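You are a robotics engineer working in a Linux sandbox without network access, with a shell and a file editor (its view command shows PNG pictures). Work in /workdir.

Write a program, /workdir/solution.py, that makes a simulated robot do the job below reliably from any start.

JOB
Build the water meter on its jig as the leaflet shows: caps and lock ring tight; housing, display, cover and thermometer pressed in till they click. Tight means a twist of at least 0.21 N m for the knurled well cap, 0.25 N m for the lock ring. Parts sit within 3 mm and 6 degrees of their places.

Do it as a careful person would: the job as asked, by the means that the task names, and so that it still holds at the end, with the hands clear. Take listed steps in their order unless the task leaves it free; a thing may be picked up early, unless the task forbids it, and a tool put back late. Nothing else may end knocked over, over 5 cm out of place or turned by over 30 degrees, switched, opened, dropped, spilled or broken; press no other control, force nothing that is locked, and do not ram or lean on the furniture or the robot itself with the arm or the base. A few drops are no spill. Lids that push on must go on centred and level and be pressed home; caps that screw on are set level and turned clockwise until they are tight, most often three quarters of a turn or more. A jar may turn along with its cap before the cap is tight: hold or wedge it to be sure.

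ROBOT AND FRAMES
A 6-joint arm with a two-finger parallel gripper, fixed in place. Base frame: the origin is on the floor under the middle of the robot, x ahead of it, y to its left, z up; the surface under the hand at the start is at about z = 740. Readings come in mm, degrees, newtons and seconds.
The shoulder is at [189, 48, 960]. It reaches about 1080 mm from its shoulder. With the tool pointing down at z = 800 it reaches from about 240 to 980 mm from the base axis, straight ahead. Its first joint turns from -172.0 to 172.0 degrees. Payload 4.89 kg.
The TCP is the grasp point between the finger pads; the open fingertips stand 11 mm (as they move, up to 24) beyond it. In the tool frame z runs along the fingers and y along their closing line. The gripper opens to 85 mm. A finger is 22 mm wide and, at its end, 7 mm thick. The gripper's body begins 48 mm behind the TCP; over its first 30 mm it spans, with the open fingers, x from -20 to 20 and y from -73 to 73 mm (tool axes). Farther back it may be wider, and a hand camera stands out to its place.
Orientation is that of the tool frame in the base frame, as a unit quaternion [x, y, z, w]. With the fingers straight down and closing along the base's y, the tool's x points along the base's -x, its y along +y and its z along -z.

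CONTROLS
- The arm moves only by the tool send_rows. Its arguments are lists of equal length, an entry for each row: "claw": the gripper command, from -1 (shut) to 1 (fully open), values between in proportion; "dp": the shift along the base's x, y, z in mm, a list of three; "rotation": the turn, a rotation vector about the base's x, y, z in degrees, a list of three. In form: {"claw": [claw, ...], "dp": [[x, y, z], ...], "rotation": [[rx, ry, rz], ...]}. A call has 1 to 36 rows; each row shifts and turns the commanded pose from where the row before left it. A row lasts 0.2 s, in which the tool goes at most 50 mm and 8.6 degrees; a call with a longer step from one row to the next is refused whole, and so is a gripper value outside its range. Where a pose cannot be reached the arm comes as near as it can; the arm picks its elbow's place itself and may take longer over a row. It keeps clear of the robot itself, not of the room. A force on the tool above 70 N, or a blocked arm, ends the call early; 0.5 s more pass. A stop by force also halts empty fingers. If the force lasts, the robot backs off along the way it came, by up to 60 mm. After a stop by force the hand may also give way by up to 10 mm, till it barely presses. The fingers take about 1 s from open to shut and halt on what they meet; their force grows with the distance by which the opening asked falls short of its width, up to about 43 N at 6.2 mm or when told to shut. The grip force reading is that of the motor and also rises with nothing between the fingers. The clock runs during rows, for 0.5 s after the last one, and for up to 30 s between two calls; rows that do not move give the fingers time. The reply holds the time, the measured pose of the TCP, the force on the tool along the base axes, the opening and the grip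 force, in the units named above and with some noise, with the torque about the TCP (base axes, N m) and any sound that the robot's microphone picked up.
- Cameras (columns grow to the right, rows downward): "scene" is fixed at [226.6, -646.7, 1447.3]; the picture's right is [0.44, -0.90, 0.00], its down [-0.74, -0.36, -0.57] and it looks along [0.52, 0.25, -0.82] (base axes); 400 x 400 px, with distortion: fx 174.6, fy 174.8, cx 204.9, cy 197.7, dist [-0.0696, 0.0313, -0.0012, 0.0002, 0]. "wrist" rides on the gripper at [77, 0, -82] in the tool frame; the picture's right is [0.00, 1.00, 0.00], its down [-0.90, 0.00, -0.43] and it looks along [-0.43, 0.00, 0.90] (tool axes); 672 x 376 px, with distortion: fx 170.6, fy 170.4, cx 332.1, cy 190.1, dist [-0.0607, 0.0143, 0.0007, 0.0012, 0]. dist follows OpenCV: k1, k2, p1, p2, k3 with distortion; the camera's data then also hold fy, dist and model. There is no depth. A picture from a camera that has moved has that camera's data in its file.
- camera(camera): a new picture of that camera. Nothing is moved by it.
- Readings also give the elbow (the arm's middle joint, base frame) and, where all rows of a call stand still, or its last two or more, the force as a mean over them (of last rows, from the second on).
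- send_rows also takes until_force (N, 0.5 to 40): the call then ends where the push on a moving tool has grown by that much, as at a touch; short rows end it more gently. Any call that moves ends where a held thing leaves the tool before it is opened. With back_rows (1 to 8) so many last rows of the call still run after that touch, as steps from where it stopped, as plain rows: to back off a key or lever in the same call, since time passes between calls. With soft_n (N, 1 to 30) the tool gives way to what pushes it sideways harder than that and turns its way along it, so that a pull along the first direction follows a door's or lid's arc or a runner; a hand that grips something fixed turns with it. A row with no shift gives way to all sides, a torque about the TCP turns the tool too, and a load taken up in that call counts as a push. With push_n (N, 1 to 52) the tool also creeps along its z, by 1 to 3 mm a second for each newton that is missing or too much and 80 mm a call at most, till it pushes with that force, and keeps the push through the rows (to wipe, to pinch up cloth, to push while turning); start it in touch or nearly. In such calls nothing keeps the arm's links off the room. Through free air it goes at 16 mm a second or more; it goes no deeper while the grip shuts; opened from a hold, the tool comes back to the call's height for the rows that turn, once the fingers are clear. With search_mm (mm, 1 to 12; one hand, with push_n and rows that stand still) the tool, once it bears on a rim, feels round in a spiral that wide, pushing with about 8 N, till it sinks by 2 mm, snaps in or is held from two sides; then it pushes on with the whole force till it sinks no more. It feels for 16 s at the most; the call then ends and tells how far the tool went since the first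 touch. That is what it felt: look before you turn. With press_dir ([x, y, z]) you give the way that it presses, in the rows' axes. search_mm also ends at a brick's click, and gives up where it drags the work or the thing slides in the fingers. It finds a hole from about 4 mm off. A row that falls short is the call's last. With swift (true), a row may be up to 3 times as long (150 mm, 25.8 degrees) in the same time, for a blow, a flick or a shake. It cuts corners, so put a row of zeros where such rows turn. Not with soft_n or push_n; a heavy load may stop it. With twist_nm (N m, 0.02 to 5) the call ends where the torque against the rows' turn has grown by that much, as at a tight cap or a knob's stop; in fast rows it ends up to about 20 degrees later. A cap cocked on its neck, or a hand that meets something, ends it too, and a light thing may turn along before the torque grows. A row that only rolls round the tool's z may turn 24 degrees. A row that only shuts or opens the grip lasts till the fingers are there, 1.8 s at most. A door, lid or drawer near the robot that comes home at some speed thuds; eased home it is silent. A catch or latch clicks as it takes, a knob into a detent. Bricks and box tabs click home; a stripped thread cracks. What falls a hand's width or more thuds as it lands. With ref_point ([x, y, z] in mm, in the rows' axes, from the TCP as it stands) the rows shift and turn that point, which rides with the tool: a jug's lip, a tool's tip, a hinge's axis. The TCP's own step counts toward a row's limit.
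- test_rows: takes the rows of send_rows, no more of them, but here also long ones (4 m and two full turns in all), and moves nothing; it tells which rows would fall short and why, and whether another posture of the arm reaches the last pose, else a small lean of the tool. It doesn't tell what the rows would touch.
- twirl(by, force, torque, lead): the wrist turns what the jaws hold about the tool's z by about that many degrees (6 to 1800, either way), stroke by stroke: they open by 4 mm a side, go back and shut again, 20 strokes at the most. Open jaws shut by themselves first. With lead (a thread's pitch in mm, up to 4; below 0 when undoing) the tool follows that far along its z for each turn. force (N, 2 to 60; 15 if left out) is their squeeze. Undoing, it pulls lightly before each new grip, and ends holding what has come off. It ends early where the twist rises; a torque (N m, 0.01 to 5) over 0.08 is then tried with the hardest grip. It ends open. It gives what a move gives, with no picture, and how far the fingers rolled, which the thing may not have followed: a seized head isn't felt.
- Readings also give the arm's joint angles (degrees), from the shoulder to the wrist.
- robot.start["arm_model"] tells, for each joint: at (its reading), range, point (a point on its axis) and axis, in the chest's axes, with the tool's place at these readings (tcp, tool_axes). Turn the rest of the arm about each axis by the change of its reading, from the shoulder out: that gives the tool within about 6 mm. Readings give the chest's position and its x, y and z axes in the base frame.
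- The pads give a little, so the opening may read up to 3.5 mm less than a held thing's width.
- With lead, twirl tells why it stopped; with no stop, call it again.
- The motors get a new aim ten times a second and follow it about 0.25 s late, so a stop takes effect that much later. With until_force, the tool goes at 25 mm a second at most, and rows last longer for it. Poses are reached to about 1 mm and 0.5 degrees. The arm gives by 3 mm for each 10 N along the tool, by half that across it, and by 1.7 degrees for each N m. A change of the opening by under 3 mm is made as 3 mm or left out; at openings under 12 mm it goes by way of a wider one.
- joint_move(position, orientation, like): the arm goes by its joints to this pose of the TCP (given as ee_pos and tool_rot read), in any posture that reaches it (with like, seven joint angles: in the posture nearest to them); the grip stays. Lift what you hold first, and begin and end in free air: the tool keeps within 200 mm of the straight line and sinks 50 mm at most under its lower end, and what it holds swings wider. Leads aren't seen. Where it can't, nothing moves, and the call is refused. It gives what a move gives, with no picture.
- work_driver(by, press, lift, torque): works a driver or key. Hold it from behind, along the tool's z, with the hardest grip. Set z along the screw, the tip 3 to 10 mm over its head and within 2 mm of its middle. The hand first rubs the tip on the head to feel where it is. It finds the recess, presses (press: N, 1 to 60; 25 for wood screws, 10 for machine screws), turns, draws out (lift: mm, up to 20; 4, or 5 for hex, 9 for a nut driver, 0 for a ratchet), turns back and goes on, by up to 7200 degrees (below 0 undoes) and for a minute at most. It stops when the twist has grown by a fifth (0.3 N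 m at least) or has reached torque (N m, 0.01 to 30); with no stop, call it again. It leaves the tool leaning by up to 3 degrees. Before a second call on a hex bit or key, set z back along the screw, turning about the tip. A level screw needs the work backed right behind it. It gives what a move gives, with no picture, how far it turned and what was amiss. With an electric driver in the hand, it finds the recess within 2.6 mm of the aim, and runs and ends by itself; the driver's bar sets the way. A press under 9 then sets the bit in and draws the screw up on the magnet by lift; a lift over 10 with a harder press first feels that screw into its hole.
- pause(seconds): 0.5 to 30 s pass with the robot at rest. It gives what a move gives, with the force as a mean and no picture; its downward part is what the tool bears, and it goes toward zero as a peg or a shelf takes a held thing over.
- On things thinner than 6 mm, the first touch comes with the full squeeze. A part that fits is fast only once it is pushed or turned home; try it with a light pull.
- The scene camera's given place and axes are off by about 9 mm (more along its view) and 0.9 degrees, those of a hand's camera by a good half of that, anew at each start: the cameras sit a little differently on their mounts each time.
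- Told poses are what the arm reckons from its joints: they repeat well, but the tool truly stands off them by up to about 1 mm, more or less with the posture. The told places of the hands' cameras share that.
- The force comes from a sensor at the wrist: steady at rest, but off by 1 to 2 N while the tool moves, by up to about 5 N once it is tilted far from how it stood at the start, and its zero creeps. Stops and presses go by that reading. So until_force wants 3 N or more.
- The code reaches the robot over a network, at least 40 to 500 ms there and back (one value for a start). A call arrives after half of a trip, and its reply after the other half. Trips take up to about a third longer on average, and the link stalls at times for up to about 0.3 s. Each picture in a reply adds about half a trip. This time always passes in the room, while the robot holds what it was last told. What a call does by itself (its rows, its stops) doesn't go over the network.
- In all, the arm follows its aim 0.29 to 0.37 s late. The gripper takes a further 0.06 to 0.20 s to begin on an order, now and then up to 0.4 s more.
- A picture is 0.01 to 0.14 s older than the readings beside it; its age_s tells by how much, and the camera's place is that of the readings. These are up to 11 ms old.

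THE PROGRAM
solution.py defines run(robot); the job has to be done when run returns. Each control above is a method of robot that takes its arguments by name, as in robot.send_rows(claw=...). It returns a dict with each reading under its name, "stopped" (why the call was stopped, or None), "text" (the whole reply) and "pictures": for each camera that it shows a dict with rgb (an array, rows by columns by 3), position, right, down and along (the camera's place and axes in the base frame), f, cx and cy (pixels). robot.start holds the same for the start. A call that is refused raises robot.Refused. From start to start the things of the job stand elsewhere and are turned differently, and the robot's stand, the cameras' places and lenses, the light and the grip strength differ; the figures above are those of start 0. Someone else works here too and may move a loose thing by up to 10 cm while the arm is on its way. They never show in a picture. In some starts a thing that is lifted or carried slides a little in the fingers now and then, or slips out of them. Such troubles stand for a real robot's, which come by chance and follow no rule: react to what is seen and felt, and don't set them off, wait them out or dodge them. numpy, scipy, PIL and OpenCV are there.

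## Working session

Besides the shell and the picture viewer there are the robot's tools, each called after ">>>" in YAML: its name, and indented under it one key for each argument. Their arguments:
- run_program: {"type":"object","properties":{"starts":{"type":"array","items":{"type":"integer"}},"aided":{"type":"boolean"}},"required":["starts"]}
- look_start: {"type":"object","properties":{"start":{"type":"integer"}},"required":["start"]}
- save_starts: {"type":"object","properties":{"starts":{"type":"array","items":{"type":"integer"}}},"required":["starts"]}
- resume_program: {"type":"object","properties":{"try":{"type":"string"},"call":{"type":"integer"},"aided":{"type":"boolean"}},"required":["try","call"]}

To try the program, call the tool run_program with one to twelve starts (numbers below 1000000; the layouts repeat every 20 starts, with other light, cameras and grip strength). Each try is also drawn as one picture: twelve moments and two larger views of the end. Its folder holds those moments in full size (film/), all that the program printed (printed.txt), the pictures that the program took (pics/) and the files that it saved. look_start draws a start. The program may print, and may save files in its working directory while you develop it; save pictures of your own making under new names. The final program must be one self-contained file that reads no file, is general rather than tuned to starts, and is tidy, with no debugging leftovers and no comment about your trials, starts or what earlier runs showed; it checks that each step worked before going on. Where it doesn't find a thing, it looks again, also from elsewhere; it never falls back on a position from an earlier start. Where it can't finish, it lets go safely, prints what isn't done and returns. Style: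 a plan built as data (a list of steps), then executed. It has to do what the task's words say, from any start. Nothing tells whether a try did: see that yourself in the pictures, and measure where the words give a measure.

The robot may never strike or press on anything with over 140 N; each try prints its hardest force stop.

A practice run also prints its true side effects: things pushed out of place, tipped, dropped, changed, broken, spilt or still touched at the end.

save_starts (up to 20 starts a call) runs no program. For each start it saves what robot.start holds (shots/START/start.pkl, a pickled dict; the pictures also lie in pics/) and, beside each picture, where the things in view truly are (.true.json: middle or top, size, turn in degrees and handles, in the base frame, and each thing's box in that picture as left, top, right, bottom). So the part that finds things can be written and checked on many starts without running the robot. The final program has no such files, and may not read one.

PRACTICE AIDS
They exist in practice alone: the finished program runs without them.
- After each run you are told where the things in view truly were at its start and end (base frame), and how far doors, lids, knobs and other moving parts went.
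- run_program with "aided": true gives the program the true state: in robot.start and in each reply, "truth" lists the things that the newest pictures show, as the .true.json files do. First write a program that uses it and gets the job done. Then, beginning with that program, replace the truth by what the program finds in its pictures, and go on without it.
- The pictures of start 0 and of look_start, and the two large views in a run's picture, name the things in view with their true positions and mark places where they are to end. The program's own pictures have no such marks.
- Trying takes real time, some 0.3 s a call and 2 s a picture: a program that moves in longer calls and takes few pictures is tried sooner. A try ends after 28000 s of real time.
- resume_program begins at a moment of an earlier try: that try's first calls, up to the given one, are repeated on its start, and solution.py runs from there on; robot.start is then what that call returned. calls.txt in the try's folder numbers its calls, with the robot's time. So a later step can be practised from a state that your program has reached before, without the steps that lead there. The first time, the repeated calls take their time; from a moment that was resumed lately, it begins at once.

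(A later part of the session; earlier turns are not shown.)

```bash
cd /workdir/dev/src; cat e_arm.py f_grasps.py h_plan.py
```

```text
# ---------------------------------------------------------------- the arm

FINGERS_DOWN = np.diag([-1.0, 1.0, -1.0])
TOLD_MOUNT = Pose((77, 0, -82), turn(Y * -25.47) @ turn(Z * 90))
SHOULDER = np.array([60, 0, 960])
REACH = (190, 800)          # from the shoulder to the forearm's end


def pointing(yaw, tilt=0):
    """A hand orientation: yaw 0 has the camera on the -x side, and a positive tilt lowers it."""
    return turn(Z * yaw) @ turn(Y * -tilt) @ FINGERS_DOWN


def yaw_and_lean(R):
    """Splits a hand orientation into a turn about the vertical and a lean that follows it."""
    axis = np.cross(-Z, R[:, 2])
    lean = unit(axis) * angle_between(-Z, R[:, 2])
    return heading((turn(-lean) @ R @ FINGERS_DOWN)[:, 0]), lean


class Posture:
    """How the arm stands for a pose of the hand: its first and last joint, and the wrist's links."""

    def __init__(self, hand):
        wrist = hand(Z * -242)
        out = wrist - SHOULDER
        self.swing = heading(out) - np.degrees(np.arcsin(133.3 / max(np.hypot(*out[:2]), 134)))
        across = turn(Z * self.swing) @ Y
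        link = unit(np.cross(hand.R[:, 2], across))
        self.roll = angle_between(-link, hand.R[:, 0])
        self.joints = np.array([wrist, wrist - 100 * link, wrist - 100 * link - 133.3 * across])
        self.stretch = np.linalg.norm(self.joints[-1] - SHOULDER)


class Arm:
    """Moves the hand and keeps the newest readings."""

    def __init__(self, robot):
        self.robot = robot
        self.wrist_camera = Camera()
        self.clicked = self.holding = False
        self.note(robot.start)
        self.aim, self.opening, self.idle_force = self.pose, self.width, 0

    def note(self, reading):
        self.reading = reading
        self.pose = Pose(reading["ee_pos"], Rotation.from_quat(reading["tool_rot"]).as_matrix())
        self.width, self.roll = reading["width"], reading["joint angles"][6]
        self.clicked |= any(sound in reading["text"].partition("heard")[2] for sound in ("snap", "click"))

    @staticmethod
    def path(start, goal, step):
        """Poses from start to goal, turning the way that keeps the last joint within its range."""
        (yaw, lean), (last_yaw, last_lean) = yaw_and_lean(start.R), yaw_and_lean(goal.R)
        turning = wrap(last_yaw - yaw)
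        if abs(turning) > 15:
            swing, last_swing = Posture(start).swing, Posture(goal).swing
            turning = last_swing + wrap(last_yaw - last_swing) - swing - wrap(yaw - swing)
        angle = abs(turning) + np.linalg.norm(last_lean - lean)
        count = int(np.ceil(max(np.linalg.norm(goal.p - start.p) / step, angle / 8, 1)))
        return [Pose(start.p + s * (goal.p - start.p), turn(lean + s * (last_lean - lean)) @ pointing(yaw + s * turning))
                for s in np.arange(1, count + 1) / count]

    def send(self, poses, **options):
        """Runs through the poses, a row each. Tells whether something stopped it early."""
        for first in range(0, len(poses), 36):
            chain = [self.aim, *poses[first:first + 36]]
            try:
                self.note(self.robot.send_rows(
                    claw=[float(np.clip(self.opening / 42.5 - 1, -1, 1))] * (len(chain) - 1),
                    dp=[(b.p - a.p).tolist() for a, b in zip(chain, chain[1:])],
                    rotation=[turn_of(b.R @ a.R.T).tolist() for a, b in zip(chain, chain[1:])], **options))
            except self.robot.Refused as refusal:
                raise Trouble(f"a move was refused ({refusal})")
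            self.aim = chain[-1]
            if self.reading["stopped"] or "out of reach" in self.reading["text"]:
                self.aim = self.pose
                if "left the tool" in (self.reading["stopped"] or ""):
                    self.holding = False
                    raise Trouble("it slipped out of the fingers")
                return True
        return False

    def follow(self):
        """Draws the reckoned aim toward the measured pose, so that errors don't add up."""
        miss = self.pose.p - self.aim.p
        share = 0.6 if np.linalg.norm(miss) < 1.2 else 1
        self.aim = self.aim.turned(0.5 * turn_of(self.pose.R @ self.aim.R.T), self.aim.p) + share * miss

    def move(self, *goals):
        poses = []
        for goal in goals:
            poses += self.path(poses[-1] if poses else self.aim, goal, 40)
        if self.send(poses + poses[-1:]):
            if "out of reach" in self.reading["text"]:
                raise OutOfReach("it is out of the arm's reach")
            raise Trouble(f"the arm was stopped ({self.reading['stopped']})")
        self.follow()
        self.idle_force = self.reading["ft_force"][2]

    def feel(self, shift, force=4, step=2):
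        """Moves until it touches something with that force. Tells whether it did."""
        return self.send(self.path(self.aim, self.aim + shift, step), until_force=force)

    def push(self, force, rows=8, **options):
        self.send([self.aim] * rows, push_n=float(np.clip(force + self.idle_force, 1, 52)),
                  press_dir=[0, 0, -1], **options)
        self.aim = self.pose

    def grip(self, opening):
        self.opening = opening
        self.send([self.aim] * 3)

    def open(self, more):
        self.grip(self.width + more)
        self.follow()

    def look(self):
        view = View(self.robot.camera(camera="wrist")["pictures"]["wrist"], self.wrist_camera, width=self.width)
        view.hand = view.told @ TOLD_MOUNT.inverse
        return view


# ---------------------------------------------------------------- choosing grasps

BITE = 4                    # how far the fingertips reach past the spot that they hold
# Where that spot may lie on the pads: (how far aside, how far from the tips, cost).
PAD_SPOTS = ((0, BITE, 0), (7, BITE, 2.3), (-7, BITE, 2.3), (0, 1, 9))
STEEPEST = 66               # the hand's greatest lean
# Room round the fingers, the most first: (opening beyond the part's width, margin outside, cost).
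LEEWAYS = ((14, 6, 0), (10, 4, 1), (7, 2, 3), (5, 1, 7), (2.5, 1, 12))


class Grasp(NamedTuple):
    cost: float
    held: Pose              # the part in the tool frame
    width: float


class Stance(NamedTuple):
    """A pose of the hand round a part, with the opening that there is room for."""
    cost: float = np.inf
    hand: Pose = None
    opening: float = 0


class Move(NamedTuple):
    cost: float = np.inf
    grasp: Grasp = None
    pick: Stance = None
    place: Stance = None


@lru_cache(maxsize=None)
def grasps(kind, straight=False):
    """The ways of holding a part, the best first; with `straight`, only those along its axis."""
    result = []
    for rank, hold in enumerate(kind.holds):
        leans = (0,) if straight or hold.turn == ENDWISE else range(-135, 136, 15)
        spots, yaws = PAD_SPOTS[:1] if straight else PAD_SPOTS, (0, 180) if kind.marks else (0,)
        for lean, (aside, bite, penalty), yaw in product(leans, spots, yaws):
            pad = Pose((aside, 0, tip_depth(hold.width) - bite))
            hand = Pose(Z * hold.level, turn(hold.turn) @ pointing(yaw, lean)) @ pad.inverse
            if distance(kind.solids, hand(hand_points(hold.width + 3))).min() > 0.3:
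                result.append(Grasp(2 * rank + penalty + abs(lean) / 20, hand.inverse, hold.width))
    return sorted(result, key=lambda grasp: grasp.cost)


def twins(kind, pose):
    """The poses that put a part in the same place, as far as it matters."""
    if not kind.period:
        axis = pose.R[:, 2]
        level = unit(np.cross(Z, axis) + 1e-6 * np.cross(axis, X))
        pose = Pose(pose.p, np.c_[np.cross(level, axis), level, axis])
    return [pose @ Pose(yaw=yaw) for yaw in range(0, 360, 360 if kind.marks else kind.period or 15)]


def awkwardness(hand, relief):
    """What a pose of the hand costs for its leans and its turn; infinite if the arm can't take it."""
    lean, slope = angle_between(hand.R[:, 2], -Z), abs(hand.R[2, 1])
    if lean > STEEPEST or slope > 0.45:
        return np.inf
    posture, lifted = Posture(hand), Posture(hand + 90 * Z)
    if not (REACH[0] < posture.stretch < REACH[1] and lifted.stretch < REACH[1] + 8 and posture.roll < 155):
        return np.inf
    if relief.gap(posture.joints, 50) < 55:
        return np.inf
    return (lean / 25) ** 2 + 10 * slope + (posture.roll / 110) ** 2


def best_stance(grasp, poses, relief, limit=np.inf, shunned=()):
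    """The best stance, if one costs less than `limit`, for holding a part in one of the poses."""
    hands = [pose @ grasp.held.inverse for pose in poses]
    costs = [awkwardness(hand, relief) + sum(8 for R in shunned if np.linalg.norm(turn_of(hand.R @ R.T)) < 40)
             for hand in hands]
    best = Stance()
    for index, (more, margin, penalty) in product(np.argsort(costs), LEEWAYS):
        if costs[index] + penalty < min(best.cost, limit):
            opening = min(85, grasp.width + more)
            if all(relief.gap(hands[index](hand_points(width)), margin) > 0.6 for width in (opening, grasp.width)):
                best = Stance(costs[index] + penalty, hands[index], opening)
    return best


def best_move(options, starts, goals, relief, shunned):
    """The cheapest of the grasps that has room both at one of the starts and at one of the goals."""
    best = Move()
    for grasp in options:
        if grasp.cost < best.cost:
            pick = best_stance(grasp, starts, relief, best.cost - grasp.cost, shunned)
            if pick.hand:
                place = best_stance(grasp, goals, relief, best.cost - grasp.cost - pick.cost)
                if place.hand:
                    best = Move(grasp.cost + pick.cost + place.cost, grasp, pick, place)
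    return best


def parking_poses(kind, frame, relief):
    """Poses on the free bench in front of the jig: standing ones, and ones lying along the pipe."""
    spots = level_grid(frame @ Pose((0, -140, 0)), (80, 50), 10).reshape(-1, 3)
    crowding = sum(relief.at(spots, margin) - BENCH_Z for margin in (20, 35, 50, 65))
    spot = Pose(spots[np.argmin(crowding + np.linalg.norm(spots - spots.mean(0), axis=1) / 20)], frame.R)
    yaws = range(-90, 91, 30) if kind.marks else range(0, 360, 15)
    standing = [spot @ Pose(yaw=yaw) for yaw in yaws if kind.stands]
    lying = [pose for topple, yaw in product(kind.topples[:1], (-20, 0, 20, 160, 180, 200))
             for pose in twins(kind, spot @ Pose(yaw=yaw) @ kind.resting(topple))]
    return standing, lying


# ---------------------------------------------------------------- the job

PLAN = [
    Step(STRAINER, (-56, 0, 26.3)),
    Step(CARTRIDGE, (56, 0, 26.3)),
    Step(CAP, (-56, 0, 45), "screw", 6, twist=0.21, any_grasp=False),
    Step(CAP, (56, 0, 45), "screw", 6, twist=0.21, any_grasp=False),
    Step(CHAMBER, (0, 0, 34)),
    Step(IMPELLER, (0, 0, 39.1)),
    Step(SEAL, (0, 0, 62.4), any_grasp=False),
    Step(MAGNET, (0, 0, 84.4)),
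    Step(BELL, (0, 0, 67.3)),
    Step(LOCK_RING, (0, 0, 54), "screw", 6, twist=0.25, any_grasp=False),
    Step(SHIELD, (0, 0, 80.2)),
    Step(HOUSING, (0, 0, 80.2), "click", 1.2, any_grasp=False),
    Step(CELL, (0, 27.2, 84.2)),
    Step(CELL, (0, -27.2, 84.2)),
    Step(BOARD, (0, 0, 111.4), any_grasp=False),
    Step(DISPLAY, (0, 0, 113.6), "click", 7.5, any_grasp=False),
    Step(THERMOMETER, (81.2, 0, 44.5), "click", 1.3),
    Step(COVER, (0, 0, 96.3), "click", 1.4, any_grasp=False),
]


def run(robot):
    fitter, to_do = Fitter(robot), list(PLAN)
    try:
        fitter.take_bearings([step.kind for step in PLAN])
        while to_do:
            fitter.install(to_do[0])
            to_do.pop(0)
    except Trouble as trouble:
        print(f"Stopped: {trouble}.")
    try:
        if fitter.scene:
            fitter.stand_clear()
    except Trouble as trouble:
        print(f"While standing clear: {trouble}.")
    print("Not done: " + ", ".join(step.kind.name for step in to_do) if to_do else "The water meter is built.")
```

```bash
cd /workdir/dev/src; cat g_fitter.py
```

```text
# ---------------------------------------------------------------- looking about

HEADROOM = 14               # kept under the hand and its load on the way
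TALLEST = 62                # no loose part is taller

# Places of the camera in the jig's frame, each with the hand's turn and tilt.
OVERVIEWS = ((0, -110, 350), (0, -30, 260), (-150, -150, 350), (150, -150, 350), (0, 60, 400))
JIG_VIEWS = ((50, -50, 185, 60, 0), (60, -90, 140, 40, 30), (0, -10, 180, 0, 0),
             (-60, -90, 140, -40, 30), (-50, -50, 185, -60, 0))
SWEEPS = (
    ((150, -180, 205, 0, 0), (350, -180, 205, 0, 0), (350, -30, 205, 0, 0), (150, -30, 205, 0, 0), *JIG_VIEWS,
     (-150, -30, 205, 0, 0), (-350, -30, 205, 0, 0), (-350, -180, 205, 0, 0), (-150, -180, 205, 0, 0)),
    (*((x, -190, 190, -70, 0) for x in (-450, -270, -90, 90, 270)),
     *((x, -10, 190, 70, 0) for x in (440, 270, 90, -90, -270))))


class Scout:
    """Takes the hand about over the bench, and finds things there."""

    def __init__(self, robot):
        self.arm = Arm(robot)
        self.scene = None
        self.load = self.held = None        # the part in the hand, and its pose in the tool frame
        self.leeway = 0                     # how much the fingers may open where they set it down

    def needed_height(self, hand, relief, opening):
        """How high the hand has to be there to clear everything, also a part that has been moved."""
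        points = [hand_points(round(width)) for width in (self.arm.width, opening)]
        if self.load:
            points.append(self.held(self.load.kind.points(3)))
        points = hand(np.vstack(points))
        return hand.p[2] - min(relief.gap(points, 20) - HEADROOM, points[:, 2].min() - BENCH_Z - TALLEST)

    def travel(self, goal, opening=None):
        """Goes straight up, over whatever is in the way, and straight down to the goal."""
        arm, relief = self.arm, self.scene.relief()
        route = [arm.aim, *arm.path(arm.aim, goal, 30)]
        heights = maximum_filter([max(pose.p[2], self.needed_height(pose, relief, opening or arm.width))
                                  for pose in route], 3, mode="nearest")
        heights = np.minimum(np.maximum.accumulate(heights), np.maximum.accumulate(heights[::-1])[::-1])
        route = [Pose((*pose.p[:2], height), pose.R) for pose, height in zip(route, heights)]
        if heights[0] > arm.aim.p[2] + 3:
            arm.move(route[0])
        arm.opening = opening or arm.opening
        arm.move(*route[1:])
        if heights[-1] > goal.p[2] + 3:
            arm.move(goal)

    def look_from(self, x, y, z, yaw=0, tilt=0):
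        """A picture from that place in the jig's frame, or from as near as the hand can get."""
        R = self.scene.frame.R @ pointing(90 + yaw, tilt)
        hand = Pose(self.scene.frame((x, y, z)) - R @ TOLD_MOUNT.p, R)
        relief = self.scene.relief()
        for _ in range(40):
            hand += Z * max(0, self.needed_height(hand, relief, 85) - hand.p[2])
            excess = Posture(hand).stretch - np.clip(Posture(hand).stretch, REACH[0] + 50, REACH[1] - 15)
            if not excess:
                break
            hand -= (excess + np.sign(excess)) * unit((hand.p - SHOULDER) * (1, 1, 0))
        with suppress(OutOfReach):
            self.travel(hand, 85)
        return self.arm.look()

    def look_round(self, point):
        """Close pictures of a point from three sides."""
        spot = self.scene.frame.inverse(point)
        return [self.look_from(*(spot + turn(Z * yaw) @ (0, -65, 90)), yaw, 30) for yaw in (-70, 0, 70)]

    def take_bearings(self, kinds):
        """Finds the jig, the camera's true mount, the trays and the parts."""
        arm = self.arm
        pictures = arm.reading["pictures"]
        bench = find_bench([View(pictures["scene"], Camera()), View(pictures["wrist"], arm.wrist_camera)])
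        self.scene = scene = Scene(bench)
        for place in OVERVIEWS:
            jig = find_jig([self.look_from(*place)], bench)
            if jig.score > GOOD:
                break
        else:
            raise Trouble("the jig is not in sight")
        scene.jig.pose, views = jig.pose, []
        for sweep in SWEEPS:
            views += [self.look_from(*place) for place in sweep]
            calibrate(arm.wrist_camera, [scene.jig], views, (8, 6, 5, 4, 4, 3, 3, 2, 2, 1.5, 1))
            if scene.find_furniture(views):
                break
        else:
            raise Trouble("the trays and the leaflet are not all in sight")
        calibrate(arm.wrist_camera, [scene.jig, *scene.trays], views, (2, 1.5, 1, 1))
        scene.parts = [Thing(kind) for kind in (*kinds, HOLDER)]
        self.search({*kinds, HOLDER}, views, scene.bench, BENCH_HALF)
        self.search_bench(kinds, SWEEPS[1:])

    def search(self, kinds, views, frame, half):
        """Finds lost parts: at once where they plainly stand in the pictures, else by a closer look."""
        scene = self.scene
        kinds = sorted((kind for kind in kinds if scene.lost(kind)), key=lambda kind: kind.name)
        finds = [find for kind in kinds if kind.stands for find in scene.upright_finds(kind, views, frame, half)]
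        scene.assign(finds, SURE)
        for kind in filter(scene.lost, kinds):
            hints = [find for find in finds if find.kind is kind] + list(scene.toppled_finds(kind, views, frame, half))
            close = []
            for place in scene.leads(hints, 2 + len(scene.lost(kind))):
                if scene.lost(kind):
                    close += self.inspect(kind, place, self.look_round(place))
                    scene.assign(close, GOOD)
            scene.assign(close, FAIR)

    def inspect(self, kind, place, views, half=(45, 45)):
        """All the ways in which the pictures may show a part near that place."""
        frame = Pose((*place[:2], BENCH_Z), self.scene.frame.R)
        upright = self.scene.upright_finds(kind, views, frame, half) if kind.stands else ()
        return [*upright, *self.scene.toppled_finds(kind, views, frame, half)]

    def search_bench(self, kinds, sweeps):
        for sweep in sweeps:
            if any(map(self.scene.lost, kinds)):
                views = [self.look_from(*place) for place in sweep]
                self.search(set(kinds), views, self.scene.bench, BENCH_HALF)


# ---------------------------------------------------------------- fitting parts

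ATTEMPTS = 7
GENTLE = 4.5                # the jaws are asked for this much less than the part's width
STROKE = 135                # the last joint turns this far to either side when screwing
LEAD = 2 / 360              # the threads' advance per degree
SEATED = Slack((0.7, 0.7, 3), (2, 2, 2))
IN_HAND = Slack((0.5, 0.5, 0.3), (0, 0, 0))


class Step(NamedTuple):
    kind: Kind
    seat: tuple                 # where the part's foot ends, in the jig's frame
    fastening: str = ""         # "screw", "click", or nothing for a part that is just set in
    travel: float = 0           # how far the fastening takes it down from where it first rests
    twist: float = 0            # N m at which it counts as tight
    any_grasp: bool = True      # whether a leaning hand may fit it


class Fitter(Scout):
    """Fetches parts and fits them."""

    def seat(self, step):
        return self.scene.frame @ Pose(step.seat)

    def install(self, step):
        loose = [part for part in self.scene.parts if part.kind is step.kind and not part.seated]
        part, shunned = max(loose, key=lambda part: bool(part.pose)), []
        for _ in range(ATTEMPTS):
            try:
                self.free_hand()
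                self.locate(part, step)
                if not self.is_in_seat(part.pose, step, step.travel):
                    self.insert(step, self.fetch(part, step, shunned))
                {"screw": self.screw, "click": self.click, "": self.let_go}[step.fastening](step)
                self.check(part, step)
                return
            except Trouble as trouble:
                print(f"{step.kind.name}: {trouble}")
        raise Trouble(f"the {step.kind.name} could not be fitted")

    def is_in_seat(self, pose, step, above=0):
        offset = pose.p - self.seat(step).p
        return np.hypot(*offset[:2]) < 2.5 and -2.5 < offset[2] < above + 2.2 and pose.tilt < 6

    def sight_in_seat(self, part, step, views):
        return best_of(self.scene.judged(step.kind, self.seat(step) + Z * above, views, SEATED, part)
                       for above in {0, step.travel})

    def locate(self, part, step):
        """Looks for a lost part: in its seat, round its last place, then all over the bench."""
        scene, kind = self.scene, part.kind
        if not part.pose and part.last_seen is not None:
            place = np.r_[part.last_seen[:2], scene.relief().at(part.last_seen, 10) + 10]
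            views = self.look_round(place)
            find = self.sight_in_seat(part, step, views)
            if find.score > GOOD and self.is_in_seat(find.pose, step, step.travel):
                part.pose = find.pose
            scene.assign(self.inspect(kind, place, views), GOOD)
            self.search({kind}, views, Pose((*place[:2], BENCH_Z), scene.frame.R), (130, 130))
        if not part.pose:
            self.search_bench({kind}, SWEEPS)
        if not part.pose:
            raise Trouble("it is nowhere in sight")

    def plan(self, part, step, shunned):
        """A move to the seat if there is one, else to a free spot from which to take it anew."""
        kind, relief = part.kind, self.scene.relief(part)
        starts = twins(kind, part.pose)
        move = best_move(grasps(kind, not step.any_grasp), starts, twins(kind, self.seat(step)), relief, shunned)
        if move.grasp:
            return move, True
        for goals in parking_poses(kind, self.scene.frame, relief):
            move = best_move(grasps(kind), starts, goals, relief, shunned)
            if move.grasp:
                return move, False
        part.lose()
        raise Trouble("there is no room to take it")

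    def fetch(self, part, step, shunned):
        """Takes the part in a grasp that suits its seat. Gives the move that is planned for it."""
        for _ in range(5):
            move, to_seat = self.plan(part, step, shunned)
            try:
                taken = self.pick(part, move, shunned)
            except OutOfReach:
                shunned.append(move.pick.hand.R)
                raise
            if taken and to_seat:
                return move
            if taken:
                self.park(move.place)
        raise Trouble("no grasp suits its seat")

    def pick(self, part, move, shunned):
        """Takes a last look at the part and grips it. Tells if it did, or the plan needs renewing."""
        arm, kind, hand, expected = self.arm, part.kind, move.pick.hand, part.pose
        up = unit(Z - hand.R[2, 1] * hand.R[:, 1])
        depth = expected(kind.points())[:, 2].max() - hand(hand_points(move.pick.opening))[:, 2].min()
        self.travel(hand + up * (depth + 18), move.pick.opening)
        slack = STANDING if expected.tilt < 1 else Slack((2, 2, 0.5), (1, 1, 4))
        find = self.scene.judged(kind, expected, [arm.look()], slack, part)
        if find.score < FAIR:
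            part.lose()
            raise Trouble("it is not where it was")
        part.pose, change = find.pose, find.pose @ expected.inverse
        if np.linalg.norm(change(hand.p) - hand.p) > 3 or np.linalg.norm(turn_of(change.R)) > 8:
            return False
        hand = change @ hand
        arm.move(hand + up * (depth + 3))
        arm.feel(hand.p - arm.aim.p, 5, 4)
        reached = arm.pose.p[2] - hand.p[2] < 1.8
        if reached:
            arm.grip(max(0, move.grasp.width - GENTLE))
        if not reached or abs(arm.width - move.grasp.width) > 2.5:
            arm.grip(move.pick.opening)
            arm.move(hand + up * (depth + 18))
            shunned.append(hand.R)
            part.lose()
            raise Trouble("the fingers did not close on it" if reached else "something is in the fingers' way")
        self.load, part.pose, arm.holding = part, None, True
        self.held = move.grasp.held + (hand.p - arm.pose.p) @ hand.R * (1, 0, 1)
        return True

    def lower(self, goal):
        """Brings the load over its goal and feels it down. Tells whether it came to rest."""
        kind = self.load.kind
        below = self.scene.relief().at(level_grid(Pose(goal.p), (kind.radius + 3,) * 2, 2), 1).max()
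        lift = max(0, below - goal(kind.points())[:, 2].min()) + 10
        self.travel(goal @ self.held.inverse + Z * lift)
        return self.arm.feel(-Z * (lift + 5), step=3)

    def allow_for_slide(self, slide):
        """Looks whether the load has slid that far down in the fingers, and notes it if so."""
        view, kind = self.arm.look(), self.load.kind
        cover = [(hand_solids(view.width)[:-2], view.hand), *self.scene.cover(view.hand(self.held.p))]
        poses = [view.hand @ self.held - Z * down for down in (0, slide)]
        firm, slid = (match(kind, fit(kind, pose, [view], IN_HAND, (1.5, 1), cover), [view], cover) for pose in poses)
        if slid > max(firm + 0.05, FAIR):
            self.held = view.hand.inverse @ poses[1]

    def load_height(self, goal):
        return (self.arm.pose @ self.held).p[2] - goal.p[2]

    def insert(self, step, move):
        """Sets the load into its seat, feeling for the way in if it catches on a rim."""
        arm, goal = self.arm, move.place.hand @ move.grasp.held
        self.leeway = move.place.opening - move.grasp.width
        arm.clicked = False
        if not self.lower(goal):
            raise Trouble("nothing was felt where it should rest")
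        for force, options in ((6, {"soft_n": 1}), (8, {"search_mm": 4}), (6, {"soft_n": 1}), (0, None)):
            if 1.5 < self.load_height(goal) - step.travel < 15:
                self.allow_for_slide(self.load_height(goal) - step.travel)
            if force and self.load_height(goal) > step.travel + 1.5:
                arm.push(force, 12, **options)
        if self.load_height(goal) > step.travel + 2.2:
            raise Trouble("it does not go in")

    def park(self, stance):
        """Sets the load down on the bench and looks how it has come to lie."""
        part, self.leeway = self.load, 14
        self.lower(stance.hand @ self.held)
        self.let_go()
        part.lose()
        self.scene.assign(self.inspect(part.kind, part.last_seen, self.look_round(part.last_seen)), FAIR)
        if not part.pose:
            raise Trouble("it did not stay where it was set down")

    def let_go(self, step=None):
        arm = self.arm
        if self.load:
            if arm.reading["ft_force"][2] - arm.idle_force > 4:
                arm.push(2)
            self.load.pose, self.load = arm.pose @ self.held, None
            arm.open(self.leeway)

    def free_hand(self):
        """After a failure: parks a part that is still held, or notes where it was lost."""
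        part, arm = self.load, self.arm
        if part and arm.holding and arm.width > arm.opening + 2.5:
            relief = self.scene.relief()
            for goals in parking_poses(part.kind, self.scene.frame, relief):
                stance = best_stance(Grasp(0, self.held, round(arm.width)), goals, relief)
                if stance.hand:
                    return self.park(stance)
            raise Trouble("there is no room to set it down")
        if part:
            part.last_seen, self.load = (arm.pose @ self.held).p, None

    def screw(self, step):
        """Turns a cap or ring clockwise, stroke by stroke, until it is tight."""
        arm, seat, hold = self.arm, self.seat(step), step.kind.holds[0]
        hand = seat + Z * (step.travel + hold.level + 1 - BITE + tip_depth(hold.width))
        hand.R = pointing(Posture(Pose(hand.p, FINGERS_DOWN)).swing + STROKE)
        holding, free = bool(self.load), step.travel / LEAD - 70
        if holding:
            arm.grip(0)
            arm.push(5, soft_n=1)
            self.load.pose, self.load = seat + Z * step.travel, None
        else:
            free = 0
            self.travel(hand, hold.width + 9)
        for stroke in range(8):
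            if stroke or not holding:
                arm.move(hand)
                arm.grip(0)
            try:
                start, roll, room = arm.aim, arm.roll, STROKE + 5 - arm.roll
                fast = np.arange(0, max(1, min(free, room)), 15)
                angles = np.r_[fast[1:], np.arange(fast[-1] + 2, room, 2) if free < room else []]
                stopped = arm.send([start.turned(-Z * angle, seat.p) - Z * angle * LEAD for angle in angles],
                                   twist_nm=1.3 * step.twist)
                free -= arm.roll - roll
                if stopped and self.tighten(step, seat):
                    return
            finally:
                arm.open(9)
        raise Trouble("it does not get tight")

    def tighten(self, step, seat):
        """Turns on in small steps. Tells whether it bore well over the twist that is asked for."""
        arm, twists = self.arm, [0]
        while len(twists) < 16 and np.mean(twists[-2:]) < 2 * step.twist and arm.roll < 170:
            arm.send([arm.aim.turned(-Z * 40 / step.kind.radius, seat.p)] * 3)
            twists.append(arm.reading["ft_torque"][2])
        return np.convolve(twists, (0.5, 0.5)).max() > 1.5 * step.twist

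    def click(self, step):
        """Presses a part home: while holding it, and if that is not enough, from above."""
        arm, top = self.arm, step.kind.solids[0]
        if self.load:
            arm.grip(0)
            self.press((14, 22, 28, 34))
            self.let_go()
        if not arm.clicked:
            opening = 2 * top.half[-1] - 8
            hand = Pose(self.seat(step)(Z * (top.z[1] + tip_depth(opening))), self.scene.frame.R @ pointing(180))
            self.travel(hand + Z * (step.travel + 10), opening)
            arm.feel(-Z * (step.travel + 14))
            self.press((25, 35, 45, 52))
            arm.push(2)
        if not arm.clicked:
            print(f"{step.kind.name}: no click was heard")

    def press(self, forces):
        for force in forces:
            if not self.arm.clicked:
                self.arm.push(force)

    def check(self, part, step):
        """Looks whether the part sits in its place; if it doesn't seem to, again from three sides."""
        self.arm.move(self.arm.aim + Z * 45)
        find = self.sight_in_seat(part, step, [self.arm.look()])
        if find.score < FAIR or not self.is_in_seat(find.pose, step):
            find = self.sight_in_seat(part, step, self.look_round(part.middle))
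        if find.score < FAIR / 2:
            part.lose()
            raise Trouble("it is not in its seat")
        part.pose = find.pose
        if not self.is_in_seat(find.pose, step):
            raise Trouble("it does not sit right")
        part.pose, part.seated = self.seat(step), True

    def stand_clear(self):
        self.free_hand()
        R = self.scene.frame.R @ pointing(90)
        self.travel(Pose(self.scene.frame((0, -200, 260)), R), 85)
```

```bash
cd /workdir/dev; cat ed.py tr.py rv.py vt.py t14.py x1.py st2.py tv.sh build.sh; ls /workdir/runs | tail -30; df -h /workdir | tail -1; free -m
```

```text
def sub(f,a,b,n=1):
    import glob
    f=glob.glob('/workdir/dev/src/'+f+'*')[0]; s=open(f).read(); assert s.count(a)>=1,(f,a); assert n!=1 or s.count(a)==1,('many',f,a); open(f,'w').write(s.replace(a,b))
def between(f,a,b,new):
    """replace from the start of a up to (not including) b"""
    import glob
    f=glob.glob('/workdir/dev/src/'+f+'*')[0]; s=open(f).read(); i=s.index(a); j=s.index(b,i+1) if b else len(s); open(f,'w').write(s[:i]+new+s[j:])
"""Tracing harness: runs the built program (S.py) and logs to trace.txt / meta.pkl in the try's folder."""
import sys,os,time,pickle,functools,traceback
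import numpy as np
np.set_printoptions(precision=1,suppress=True,linewidth=250)
def install(S,robot):
    out=open('trace.txt','w',buffering=1); st=dict(depth=0,r=robot.start,n=0,tag='',F=None,truth=[],meta=[],over=[]); t0=time.time()
    def log(*a): print(' '*st['depth']+' '.join(map(str,a)),file=out)
    def fr(): return st['F'].scene.frame if st['F'] and st['F'].scene else S.Pose()
    def fmt(x,base=True):
        if isinstance(x,S.Find): return f'<{x.kind.name} {x.score:.2f} {fmt(x.pose,base)}>'
        if isinstance(x,S.Pose):
            if not base: return f'{x.p} rot{S.turn_of(x.R@st["F"].held.R.T)}'
            q=fr().inverse@x; return f'{q.p} y{q.yaw:.0f} t{q.tilt:.1f}'
        if isinstance(x,S.Move):
            if not x.grasp: return 'none'
            h=lambda s:f'lean{S.angle_between(s.hand.R[:,2],-S.Z):.0f} yaw{S.wrap(S.yaw_and_lean(s.hand.R)[0]+45):.0f} +{s.opening-x.grasp.width:.0f}'
            return f'c{x.cost:.1f} g{x.grasp.cost:.1f} w{x.grasp.width} [{h(x.pick)}]->[{h(x.place)}]'
        if type(x) is tuple: return ' '.join(fmt(y,base) for y in x)
        return str(x)
    class Spy:
        Refused=robot.Refused; start=robot.start
        def __getattr__(s,n):
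            def f(**kw):
                r=getattr(robot,n)(**kw); st['n']+=1
                if n=='camera':
                    st['truth']=r.get('truth') or []; F=st['F']
                    st['meta'].append(dict(n=st['n'],tag=st['tag'],width=st['r']['width'],truth=st['truth'],fits=[]))
                    k=st.get('kind')
                    tt=[f"{fr().inverse(t['centre'])[:2]}{np.array(t['foot_top_z'])-740} y{S.wrap(t['yaw']+135):.0f} t{t['tilt']}" for t in st['truth'] if k and t['name']==k.name]
                    log(f'#{st["n"]} pic',*(['TRUE']+tt if tt else []))
                else:
                    st['r']=r; o={k:v for k,v in kw.items() if k not in('claw','dp','rotation','press_dir')}
                    ex=[l[:110] for l in r['text'].split('\n') if l.startswith('heard') or 'reach' in l or 'search' in l or 'felt' in l or 'sank' in l]
                    log(f'#{st["n"]} t{r["clock"]} {len(kw["dp"])}r',*[f'{k}={v:.3g}' for k,v in o.items()],fr().inverse(r['ee_pos']),'F',np.array(r['ft_force']),'Tz',r['ft_torque'][2],'w',r['width'],'q',round(r['joint angles'][6]),('STOP '+r['stopped'][11:62]) if r['stopped'] else '',*ex)
                return r
            return f
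    def wrap(cls,name,enter=True,show=False,base=True):
        g=getattr(cls,name)
        @functools.wraps(g)
        def f(self,*a,**k):
            if isinstance(self,S.Scout): st['F']=self
            old=st['tag']
            if name=='install': st['kind']=a[0].kind; log('==',a[0].kind.name,f'real {time.time()-t0:.0f}')
            elif enter: log(name); st['tag']=(st.get('kind') and st['kind'].name.split()[-1] or '')+' '+name
            st['depth']+=1
            try: r=g(self,*a,**k)
            except S.Trouble as e:
                if not getattr(e,'seen',0): log('!!',e); e.seen=1
                raise
            finally: st['depth']-=1; st['tag']=old
            if show: log(name,'->',fmt(r,base))
            if isinstance(r,S.Find) and st['meta']: st['meta'][-1]['fits'].append((r.kind.name,r.pose.p,r.pose.R,base))
            if name=='take_bearings':
                m=self.arm.wrist_camera.mount; log('jig',self.scene.jig.pose.p,self.scene.jig.pose.yaw,'mount',m.p,S.turn_of(m.R).round(2),'leaflet',fmt(self.scene.fixtures[0].pose))
                for p in self.scene.parts: log('part',p.kind.name,fmt(p.pose))
            if name=='allow_for_slide': log('slide?',round(a[0],1),'held',self.held.p); st['meta'][-1]['fits'].append((self.load.kind.name,self.held.p,self.held.R,False))
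            if name in('lower',): log('height',round(self.load_height(a[0]),1))
            if name in('take_bearings','install'): dump()
            return r
        setattr(cls,name,f)
    def dump():
        F=st['F']; m=F.arm.wrist_camera.mount
        pickle.dump(dict(meta=st['meta'],mount=(m.p,m.R),jig=F.scene and (F.scene.jig.pose.p,F.scene.jig.pose.R)),open('meta.pkl','wb'))
        if F.scene:
            th=lambda L:[(t.kind.name,t.kind.solids,t.pose and (t.pose.p,t.pose.R),t.seated) for t in L]
            pickle.dump(dict(mount=(m.p,m.R),jig=(F.scene.jig.pose.p,F.scene.jig.pose.R),trays=th(F.scene.trays),fixtures=th(F.scene.fixtures),parts=th(F.scene.parts)),open(f'state_{st["n"]:04d}.pkl','wb'))
    for n in('take_bearings','look_round','search','search_bench'): wrap(S.Scout,n)
    for n in('install','pick','lower','insert','park','screw','click','check','stand_clear'): wrap(S.Fitter,n)
    for n in('plan','sight_in_seat','tighten'): wrap(S.Fitter,n,False,True)
    wrap(S.Fitter,'allow_for_slide')
    j=S.Scene.judged
    def judged(self,kind,pose,views,slack,without=None):
        r=j(self,kind,pose,views,slack,without)
        if without is not None and st['tag'].endswith('pick'):
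            log('hover',fmt(r),'moved',r.pose.p-pose.p,*(['print',round(S.print_contrast(kind,r.pose,views),3)] if kind.marks else [])); st['meta'][-1]['fits'].append((kind.name,r.pose.p,r.pose.R,True))
        return r
    S.Scene.judged=judged
    asg=S.Scene.assign
    def assign(self,finds,least):
        before={id(p) for p in self.parts if p.pose}; asg(self,finds,least)
        got=[p for p in self.parts if p.pose and id(p) not in before]
        log(f'assign>{least:.2f}',*[f'{p.kind.name.split()[-1]}:{[f.score for f in finds if f.pose is p.pose][0]:.2f}' for p in got])
        if len({f.kind for f in finds})==1:
            for f in sorted(finds,key=lambda f:-f.score)[:3]: log('   ',fmt(f))
    S.Scene.assign=assign
    return Spy(),st,dump
def restore(S,F,path):
    d=pickle.load(open(path,'rb')); K={k.name:k for k in vars(S).values() if isinstance(k,S.Kind)}
    F.arm.wrist_camera.mount=S.Pose(*d['mount']); F.scene=S.Scene(S.Pose(*d['jig'])@S.Pose((0,60,0)))
    th=lambda L:[S.Thing(K.get(n) or S.Kind(n,sol),p and S.Pose(*p),None,seated) for n,sol,p,seated in L]
    F.scene.trays,F.scene.fixtures,F.scene.parts=th(d['trays']),th(d['fixtures']),th(d['parts'])
def runner(plan=None,state=None,extra=None):
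    """plan: function(start, PLAN) -> steps to do; state: a state file to take up from"""
    def run(robot):
        import S
        spy,st,dump=install(S,robot)
        start=int(os.getcwd().split('start')[-1].split('/')[0])
        try:
            if extra and start in extra:
                F=S.Fitter(spy); st['F']=F; F.take_bearings([s.kind for s in S.PLAN]); extra[start](F,st)
            elif plan or state:
                F=S.Fitter(spy); st['F']=F
                if state: restore(S,F,state)
                else: F.take_bearings([s.kind for s in S.PLAN])
                for step in (plan(start,S.PLAN) if plan else S.PLAN[sum(p.seated for p in F.scene.parts):]): F.install(step)
                F.stand_clear()
            else: S.run(spy)
        finally:
            if st['F']: dump()
    return run
"""views of a try: load(run,start) -> dict n->View ; CLI: rv.py run start size n:kind ... (crops with the logged fits)"""
from vt import *
import sys,glob,json,re
KN={k.name:k for k in vars(S).values() if isinstance(k,Kind)}
def folder(run,start): return glob.glob(f'/workdir/runs/{int(run):03d}_start{start}')[0]
class Try:
    def __init__(s,run,start):
        s.d=folder(run,start); m=pickle.load(open(s.d+'/meta.pkl','rb')); s.cam=Camera(); s.cam.mount=Pose(*m['mount']); s.meta={e['n']:e for e in m['meta']}; s.jig=Pose(*m['jig'])
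        s.files=sorted(f for f in glob.glob(s.d+'/pics/*_wrist.png') if not f.endswith('/000_wrist.png')); s.files.sort(key=lambda f:int(f.split('/')[-1].split('_')[0]))
        s.files=dict(zip(sorted(s.meta),s.files[-len(s.meta):] if len(s.files)>len(s.meta)+3 else s.files))
    def view(s,n):
        f=s.files[n]; d=json.load(open(f[:-3]+'json')); d['rgb']=cv2.imread(f)[:,:,::-1].copy()
        v=View(d,s.cam,None,s.meta[n]['width']); v.hand=v.told@TOLD_MOUNT.inverse; v.raw=d['rgb']; v.tag=s.meta[n]['tag']; v.n=n; return v
    def scene(s,k=0):
        import tr
        class F: pass
        F.arm=F(); F.arm.wrist_camera=Camera(); tr.restore(S,F,sorted(glob.glob(s.d+'/state_*.pkl'))[k]); return F.scene
    def crop(s,n,size=100,px=220):
        v=s.view(n); fits=[(KN[k],Pose(p,R) if base else v.hand@Pose(p,R)) for k,p,R,base in s.meta[n]['fits'][:1]]
        P=fits[0][1](Z*fits[0][0].height/2) if fits else v.hand((0,0,60))
        return label(crop(v,P,size,size/px,fits,up=Z),f'{n} {v.tag}')
if __name__=='__main__':
    t=Try(*sys.argv[1:3]); pat=sys.argv[4]
    ns=[n for n,e in t.meta.items() if re.search(pat,f'#{n} '+e['tag'])]
    size=float(sys.argv[3])
    ims=[t.crop(n,size) if size else label(t.view(n).raw.copy(),f'{n} {t.meta[n]["tag"]}') for n in ns]
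    dl.save('a.png',dl.grid(ims,min(len(ims),6 if size else 2)))
import S, dl, numpy as np, cv2, pickle
from S import *
np.set_printoptions(precision=2,suppress=True,linewidth=170)
MOUNT=Pose((77,0,-82),Rotation.from_matrix(np.array([[0,1,0],[-.9028,0,-.43],[-.43,0,.9028]]).T).as_matrix())
def mkviews(L,cam):
    out=[]
    for e in L:
        v=View(e['pic'],cam,None,e['r']['width']); v.hand=v.told@MOUNT.inverse; v.tag=e['tag']; v.raw=e['pic']['rgb']; out.append(v)
    return out
def crop(v,P,size,res,things=(),up=(.7,-.7,.3),raw=True):
    P=np.array(P,float);d=unit(P-v.pose.p);u=unit(np.cross(d,up));w=np.cross(d,u)
    a,b=np.meshgrid(np.arange(-size/2,size/2,res),np.arange(-size/2,size/2,res))
    im=v.sample(v.raw if hasattr(v,'raw') else (v.rgb*255).astype(np.uint8),v.project(P+a[...,None]*u+b[...,None]*w),cv2.INTER_CUBIC).copy()
    for kind,pose in things:
        pts=pose(outline(kind.solids,pose.inverse(v.pose.p),1.5)[0]);r=pts-v.pose.p;q=v.pose.p+r*(((P-v.pose.p)@d)/(r@d))[:,None]-P
        for x,y in zip((q@u+size/2)/res,(q@w+size/2)/res):
            if 0<=x<im.shape[1]-1 and 0<=y<im.shape[0]-1: im[int(y+.5),int(x+.5)]=(0,255,0) if kind.solids[0].top!='green' else (255,0,255)
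    return im
def label(im,s): cv2.putText(im,str(s),(3,14),0,.45,(255,60,60),1,cv2.LINE_AA);return im
"""offline survey test: scores of true and false finds"""
from rv import *
run=sys.argv[1]
for s in sys.argv[2:]:
    t=Try(run,s); V=[t.view(n) for n,e in t.meta.items() if e['tag'].strip()=='take_bearings'][1:14]
    T={}
    for v in V:
        for x in t.meta[v.n]['truth']: T[x['name'],tuple(np.round(np.array(x['centre'])/4))]=x
    sc=Scene(t.jig@Pose((0,60,0))); sc.find_furniture(V); out=[]
    for k in {st.kind for st in PLAN}|{HOLDER}:
        tt=[x for x in T.values() if x['name']==k.name]
        F=list(sc.upright_finds(k,V,sc.bench,BENCH_HALF)) if k.stands else []
        if not tt: continue
        if any(x['tilt']>20 for x in tt): F+=list(sc.toppled_finds(k,V,sc.bench,BENCH_HALF))
        near=lambda f,x:np.linalg.norm(f.middle-x['centre'])<4
        good=[max([f.score for f in F if near(f,x)]+[0]) for x in tt]; bad=max([f.score for f in F if not any(np.linalg.norm(f.middle-x['centre'])<15 for x in tt) and sc.is_free(k,f.pose)]+[0])
        if min(good)<SURE or bad>.35: out.append(f"{k.name.split()[-1] if 'ring' not in k.name else k.name[:4]} {min(good):.2f}/{bad:.2f}")
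    print(s,*sorted(out),sep=' | ',flush=True)
import S, numpy as np
from S import *
def flipper(*names):
    def go(F,st):
        sc=F.scene
        for name in names:
            kind=getattr(S,name); st['kind']=kind
            part=[p for p in sc.parts if p.kind is kind][0]
            try:
                for topple in ([(0,111,0)] if kind is BELL else [ON_END] if kind in(BOARD,DISPLAY) else [ON_SIDE])+[UPSIDE_DOWN]:
                    for _ in range(3):
                        rel=sc.relief(part); spot=parking_poses(CAP,sc.frame,rel)[0][0]
                        yaws=(-20,0,20,160,180,200) if topple==ON_SIDE or kind is BELL else range(0,360,30) if kind.period else (0,)
                        goals=[p for y in yaws for p in twins(kind,spot@Pose(yaw=y)@kind.resting(topple))]
                        if kind.period and topple!=UPSIDE_DOWN: goals+=[spot@Pose(yaw=y)@kind.resting(tuple(-np.array(topple))) for y in yaws]
                        move=best_move(grasps(kind),twins(kind,part.pose),goals,rel,[])
                        if not move.grasp: raise Trouble('no move')
                        if F.pick(part,move,[]): break
                    F.leeway=14; F.lower(move.place.hand@F.held); F.let_go()
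                    views=F.look_round(part.middle)
                    f=sc.judged(kind,part.pose,views,STANDING,part); part.pose=f.pose
                    for e in st['meta'][-3:]: e['fits'].append((kind.name,f.pose.p,f.pose.R,True)); e['tag']=f'{name} flip'
                    print(name,topple,round(f.score,2),round(f.pose.tilt),[x['tilt'] for x in st['truth'] if x['name']==kind.name])
            except Trouble as e:
                print(name,e); F.free_hand()
    return go
"""per-kind summaries from traces"""
import sys,glob,re,collections
D=collections.defaultdict(lambda:collections.defaultdict(list))
for f in sorted(glob.glob(f'/workdir/runs/{int(sys.argv[1]):03d}_start*/trace.txt')):
    k=None; prev=''
    for l in open(f):
        s=l.strip()
        if s.startswith('=='): k=s[3:].split(' real')[0]; first=set()
        if not k: continue
        def add(key,v):
            if key not in first or key in('tight',): D[k][key].append(v); first.add(key)
        m=re.match(r'hover <.* ([\d.]+) \[',s)
        if m: add('hover',m[1][1:])
        m=re.match(r'height (\S+)',s)
        if m: add('height',m[1])
        m=re.match(r'sight_in_seat -> <\D* ([\d.]+) \[\s*(\S+)\s+(\S+)\s+([^\]\s]+)',s)
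        if m and 'check' in first: add('seat',f'{m[1][1:]}/{m[4]}')
        if s=='check': first.add('check')
        if s=='look_round' and 'check' in first: add('again',f.split('start')[-1][:-10])
        if s.startswith('tighten'): add('tight',re.search(r'Tz (\S+)',prev)[1]+s[11:12])
        if 'search_mm' in s: add('search',f.split('start')[-1][:-10])
        if 'heard' in s and 'push_n' in s: add('click',re.search(r'push_n=(\S+)',s)[1])
        prev=s
for k,d in D.items():
    print(k); 
    for a,v in d.items():
        if len(sys.argv)<3 or a in sys.argv[2:]: print('   ',a,*v)
#!/bin/sh
# tv.sh run start [from-regex] [lines]
cut -c1-190 /workdir/runs/$1_start$2/trace.txt | grep -v "^ *#[0-9]* t.* [0-9]*r \[.*w 8[45]" | grep -v "pic$" | awk -v p="${3:-.}" '$0~p{f=1} f' | head -${4:-60}
cd /workdir/dev; cat src/*.py > S.py
012_start40
013_start40
014_start20
014_start60
015_start0
015_start1
016_start100
016_start102
016_start106
016_start107
016_start108
016_start109
016_start110
016_start113
016_start116
016_start117
016_start118
016_start119
017_start122
017_start126
017_start128
017_start129
017_start130
017_start133
017_start137
017_start139
017_start201
017_start203
017_start211
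017_start212
/dev/vda        252G  2.8G   79G   4% /
               total        used        free      shared  buff/cache   available
Mem:            3984         317        3723          13         135        3667
Swap:              0           0           0
```

```bash
cd /workdir/dev; python3 st2.py 17 tight height seat hover 2>&1 | cut -c1-260
```

```text
mesh strainer
    hover .49 .57 .42 .47 .61 .59 .55
    height -0.5 -0.6 24.8 -0.5 -0.3 -0.3 -0.3
    seat .34/26.3 .37/26.4 .31/26.4 .40/27.3 .39/27.7 .41/26.6 .35/24.9
non-return cartridge
    hover .59 .57 .54 .56 .57 .62 .54
    height 24.3 -0.7 -0.6 -0.4 -0.3 -0.2 0.3
    seat .32/25.3 .30/26.3 .29/25.5 .37/26. .32/26.5 .44/26.5 .35/26.
knurled well cap
    hover .55 .56 .52 .52 .53 .54 .67 .61 .55 .56 .58 .46 .56 .56
    height 5.8 6.0 5.7 5.4 5.9 5.7 5.5 6.1 6.1 5.7 5.8 5.7 0.6 5.7
    tight 0.46T 0.34T 0.47T 0.51T 0.52T 0.3T 0.46T 0.45T 0.43T 0.49T 0.38T 0.43T 0.23T 0.43T
    seat .47/45.7 .42/45.2 .48/44.8 .40/47.3 .45/46.4 .35/44.2 .52/45.9 .49/46.6 .52/45.7 .48/45.7 .50/46.2 .46/46.2 .46/46.1 .50/45.6
measuring chamber
    hover .63 .63 .67 .67 .70 .69 .63
    height 0.0 -0.1 -0.2 0.2 0.0 0.0 0.0
    seat .66/33.4 .62/33.7 .60/33.8 .57/34.1 .69/33.3 .59/34. .62/33.3
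impeller
    hover .41 .35 .41 .42 .46 .40 .39
    height -0.4 -0.2 31.4 -0.2 -0.2 -0.4 -0.2
    seat .33/39.9 .44/38.8 .35/39.7 .39/39.2 .37/39.2 .33/38.6 .37/39.3
bowl seal
    hover .53 .57 .56 .61 .61 .62 .55
    height -0.4 -0.4 -0.4 -0.7 -0.2 -0.5 -0.4
    seat .33/61.5 .29/60.6 .33/61.9 .35/61.1 .33/61.4 .33/62.3 .39/61.7
drive magnet
    hover .42 .43 .42 .55 .31 .50 .43
    height -0.3 -0.5 -0.6 -0.4 -0.6 -0.3 -0.3
    seat .36/82.2 .32/83.4 .35/82.7 .35/84.8 .38/84.4 .41/82. .30/82.6
sealing bell
    hover .49 .51 .45 .55 .50 .52 .49
    height -0.4 -0.4 -0.1 -0.5 -0.1 -0.6 -0.1
    seat .48/68.2 .44/68.5 .38/67.8 .48/66. .48/66.4 .45/67.9 .44/67.2
lock ring
    hover .68 .68 .62 .71 .58 .64 .69
    height 6.7 6.0 6.2 6.0 6.2 5.9 6.0
    tight 0.63T 0.72T 0.65T 0.67T 0.79T 0.75T 0.9T
    seat .60/53.9 .59/53.9 .58/54.1 .63/53.6 .62/53.7 .62/54. .59/53.8
shield ring
    hover .53 .51 .51 .61 .60 .54 .54
    height -0.5 -0.3 6.8 -0.3 -0.6 -0.4 -0.5
    seat .55/80.1 .57/79.7 .48/80.1 .64/79.2 .57/80.4 .51/79.7 .55/79.4
head housing
    hover .42 .38 .40 .50 .51 .47 .51
    height 1.2 1.2 1.4 1.2 1.4 1.1 1.4
    seat .42/79.7 .36/79.9 .41/79. .48/80.2 .53/79.6 .46/79.8 .54/79.4
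lithium cell
    hover .38 .30 .44 .42 .44 .40 .51 .54 .01 .37 .49 .42 .52 .20
    height 0.3 10.8 0.0 10.8 -0.1 0.8 0.3 11.7 10.2 11.5 10.6 0.1 0.2
    seat .42/84.4 .39/83.5 .48/84.7 .44/83.5 .40/85.2 .41/84. .44/84.5 .47/82.8 .42/84. .40/83.1 .45/83.7 .43/82.8 .43/85.5
meter circuit board
    hover .49 .54 .47 .57 .55 .56
    height 5.9 -0.2 -0.2 -0.1 -0.2 -0.3
    seat .44/112.2 .47/111.6 .41/111.4 .46/111.8 .51/112.1 .50/111.8
display block
    hover .66 .66 .62 .63 .72 .58
    height 7.8 7.3 8.4 8.1 8.4 7.8
    seat .65/114.2 .64/115. .62/115. .62/115.8 .63/115.3 .65/114.6
plug-in thermometer
    hover .53 .49 .51 .55 .49 .31
    height 0.5 -0.6 10.9 1.7 -0.3
    seat .57/45. .51/45.1 .46/43.9 .62/44.3 .56/44.3
head cover
    hover .56 .49 .48 .54 .48
    height 1.4 1.3 1.4 1.6 16.4
    seat .44/95.5 .42/95.3 .40/95.4 .43/95.8 .45/95.5
```

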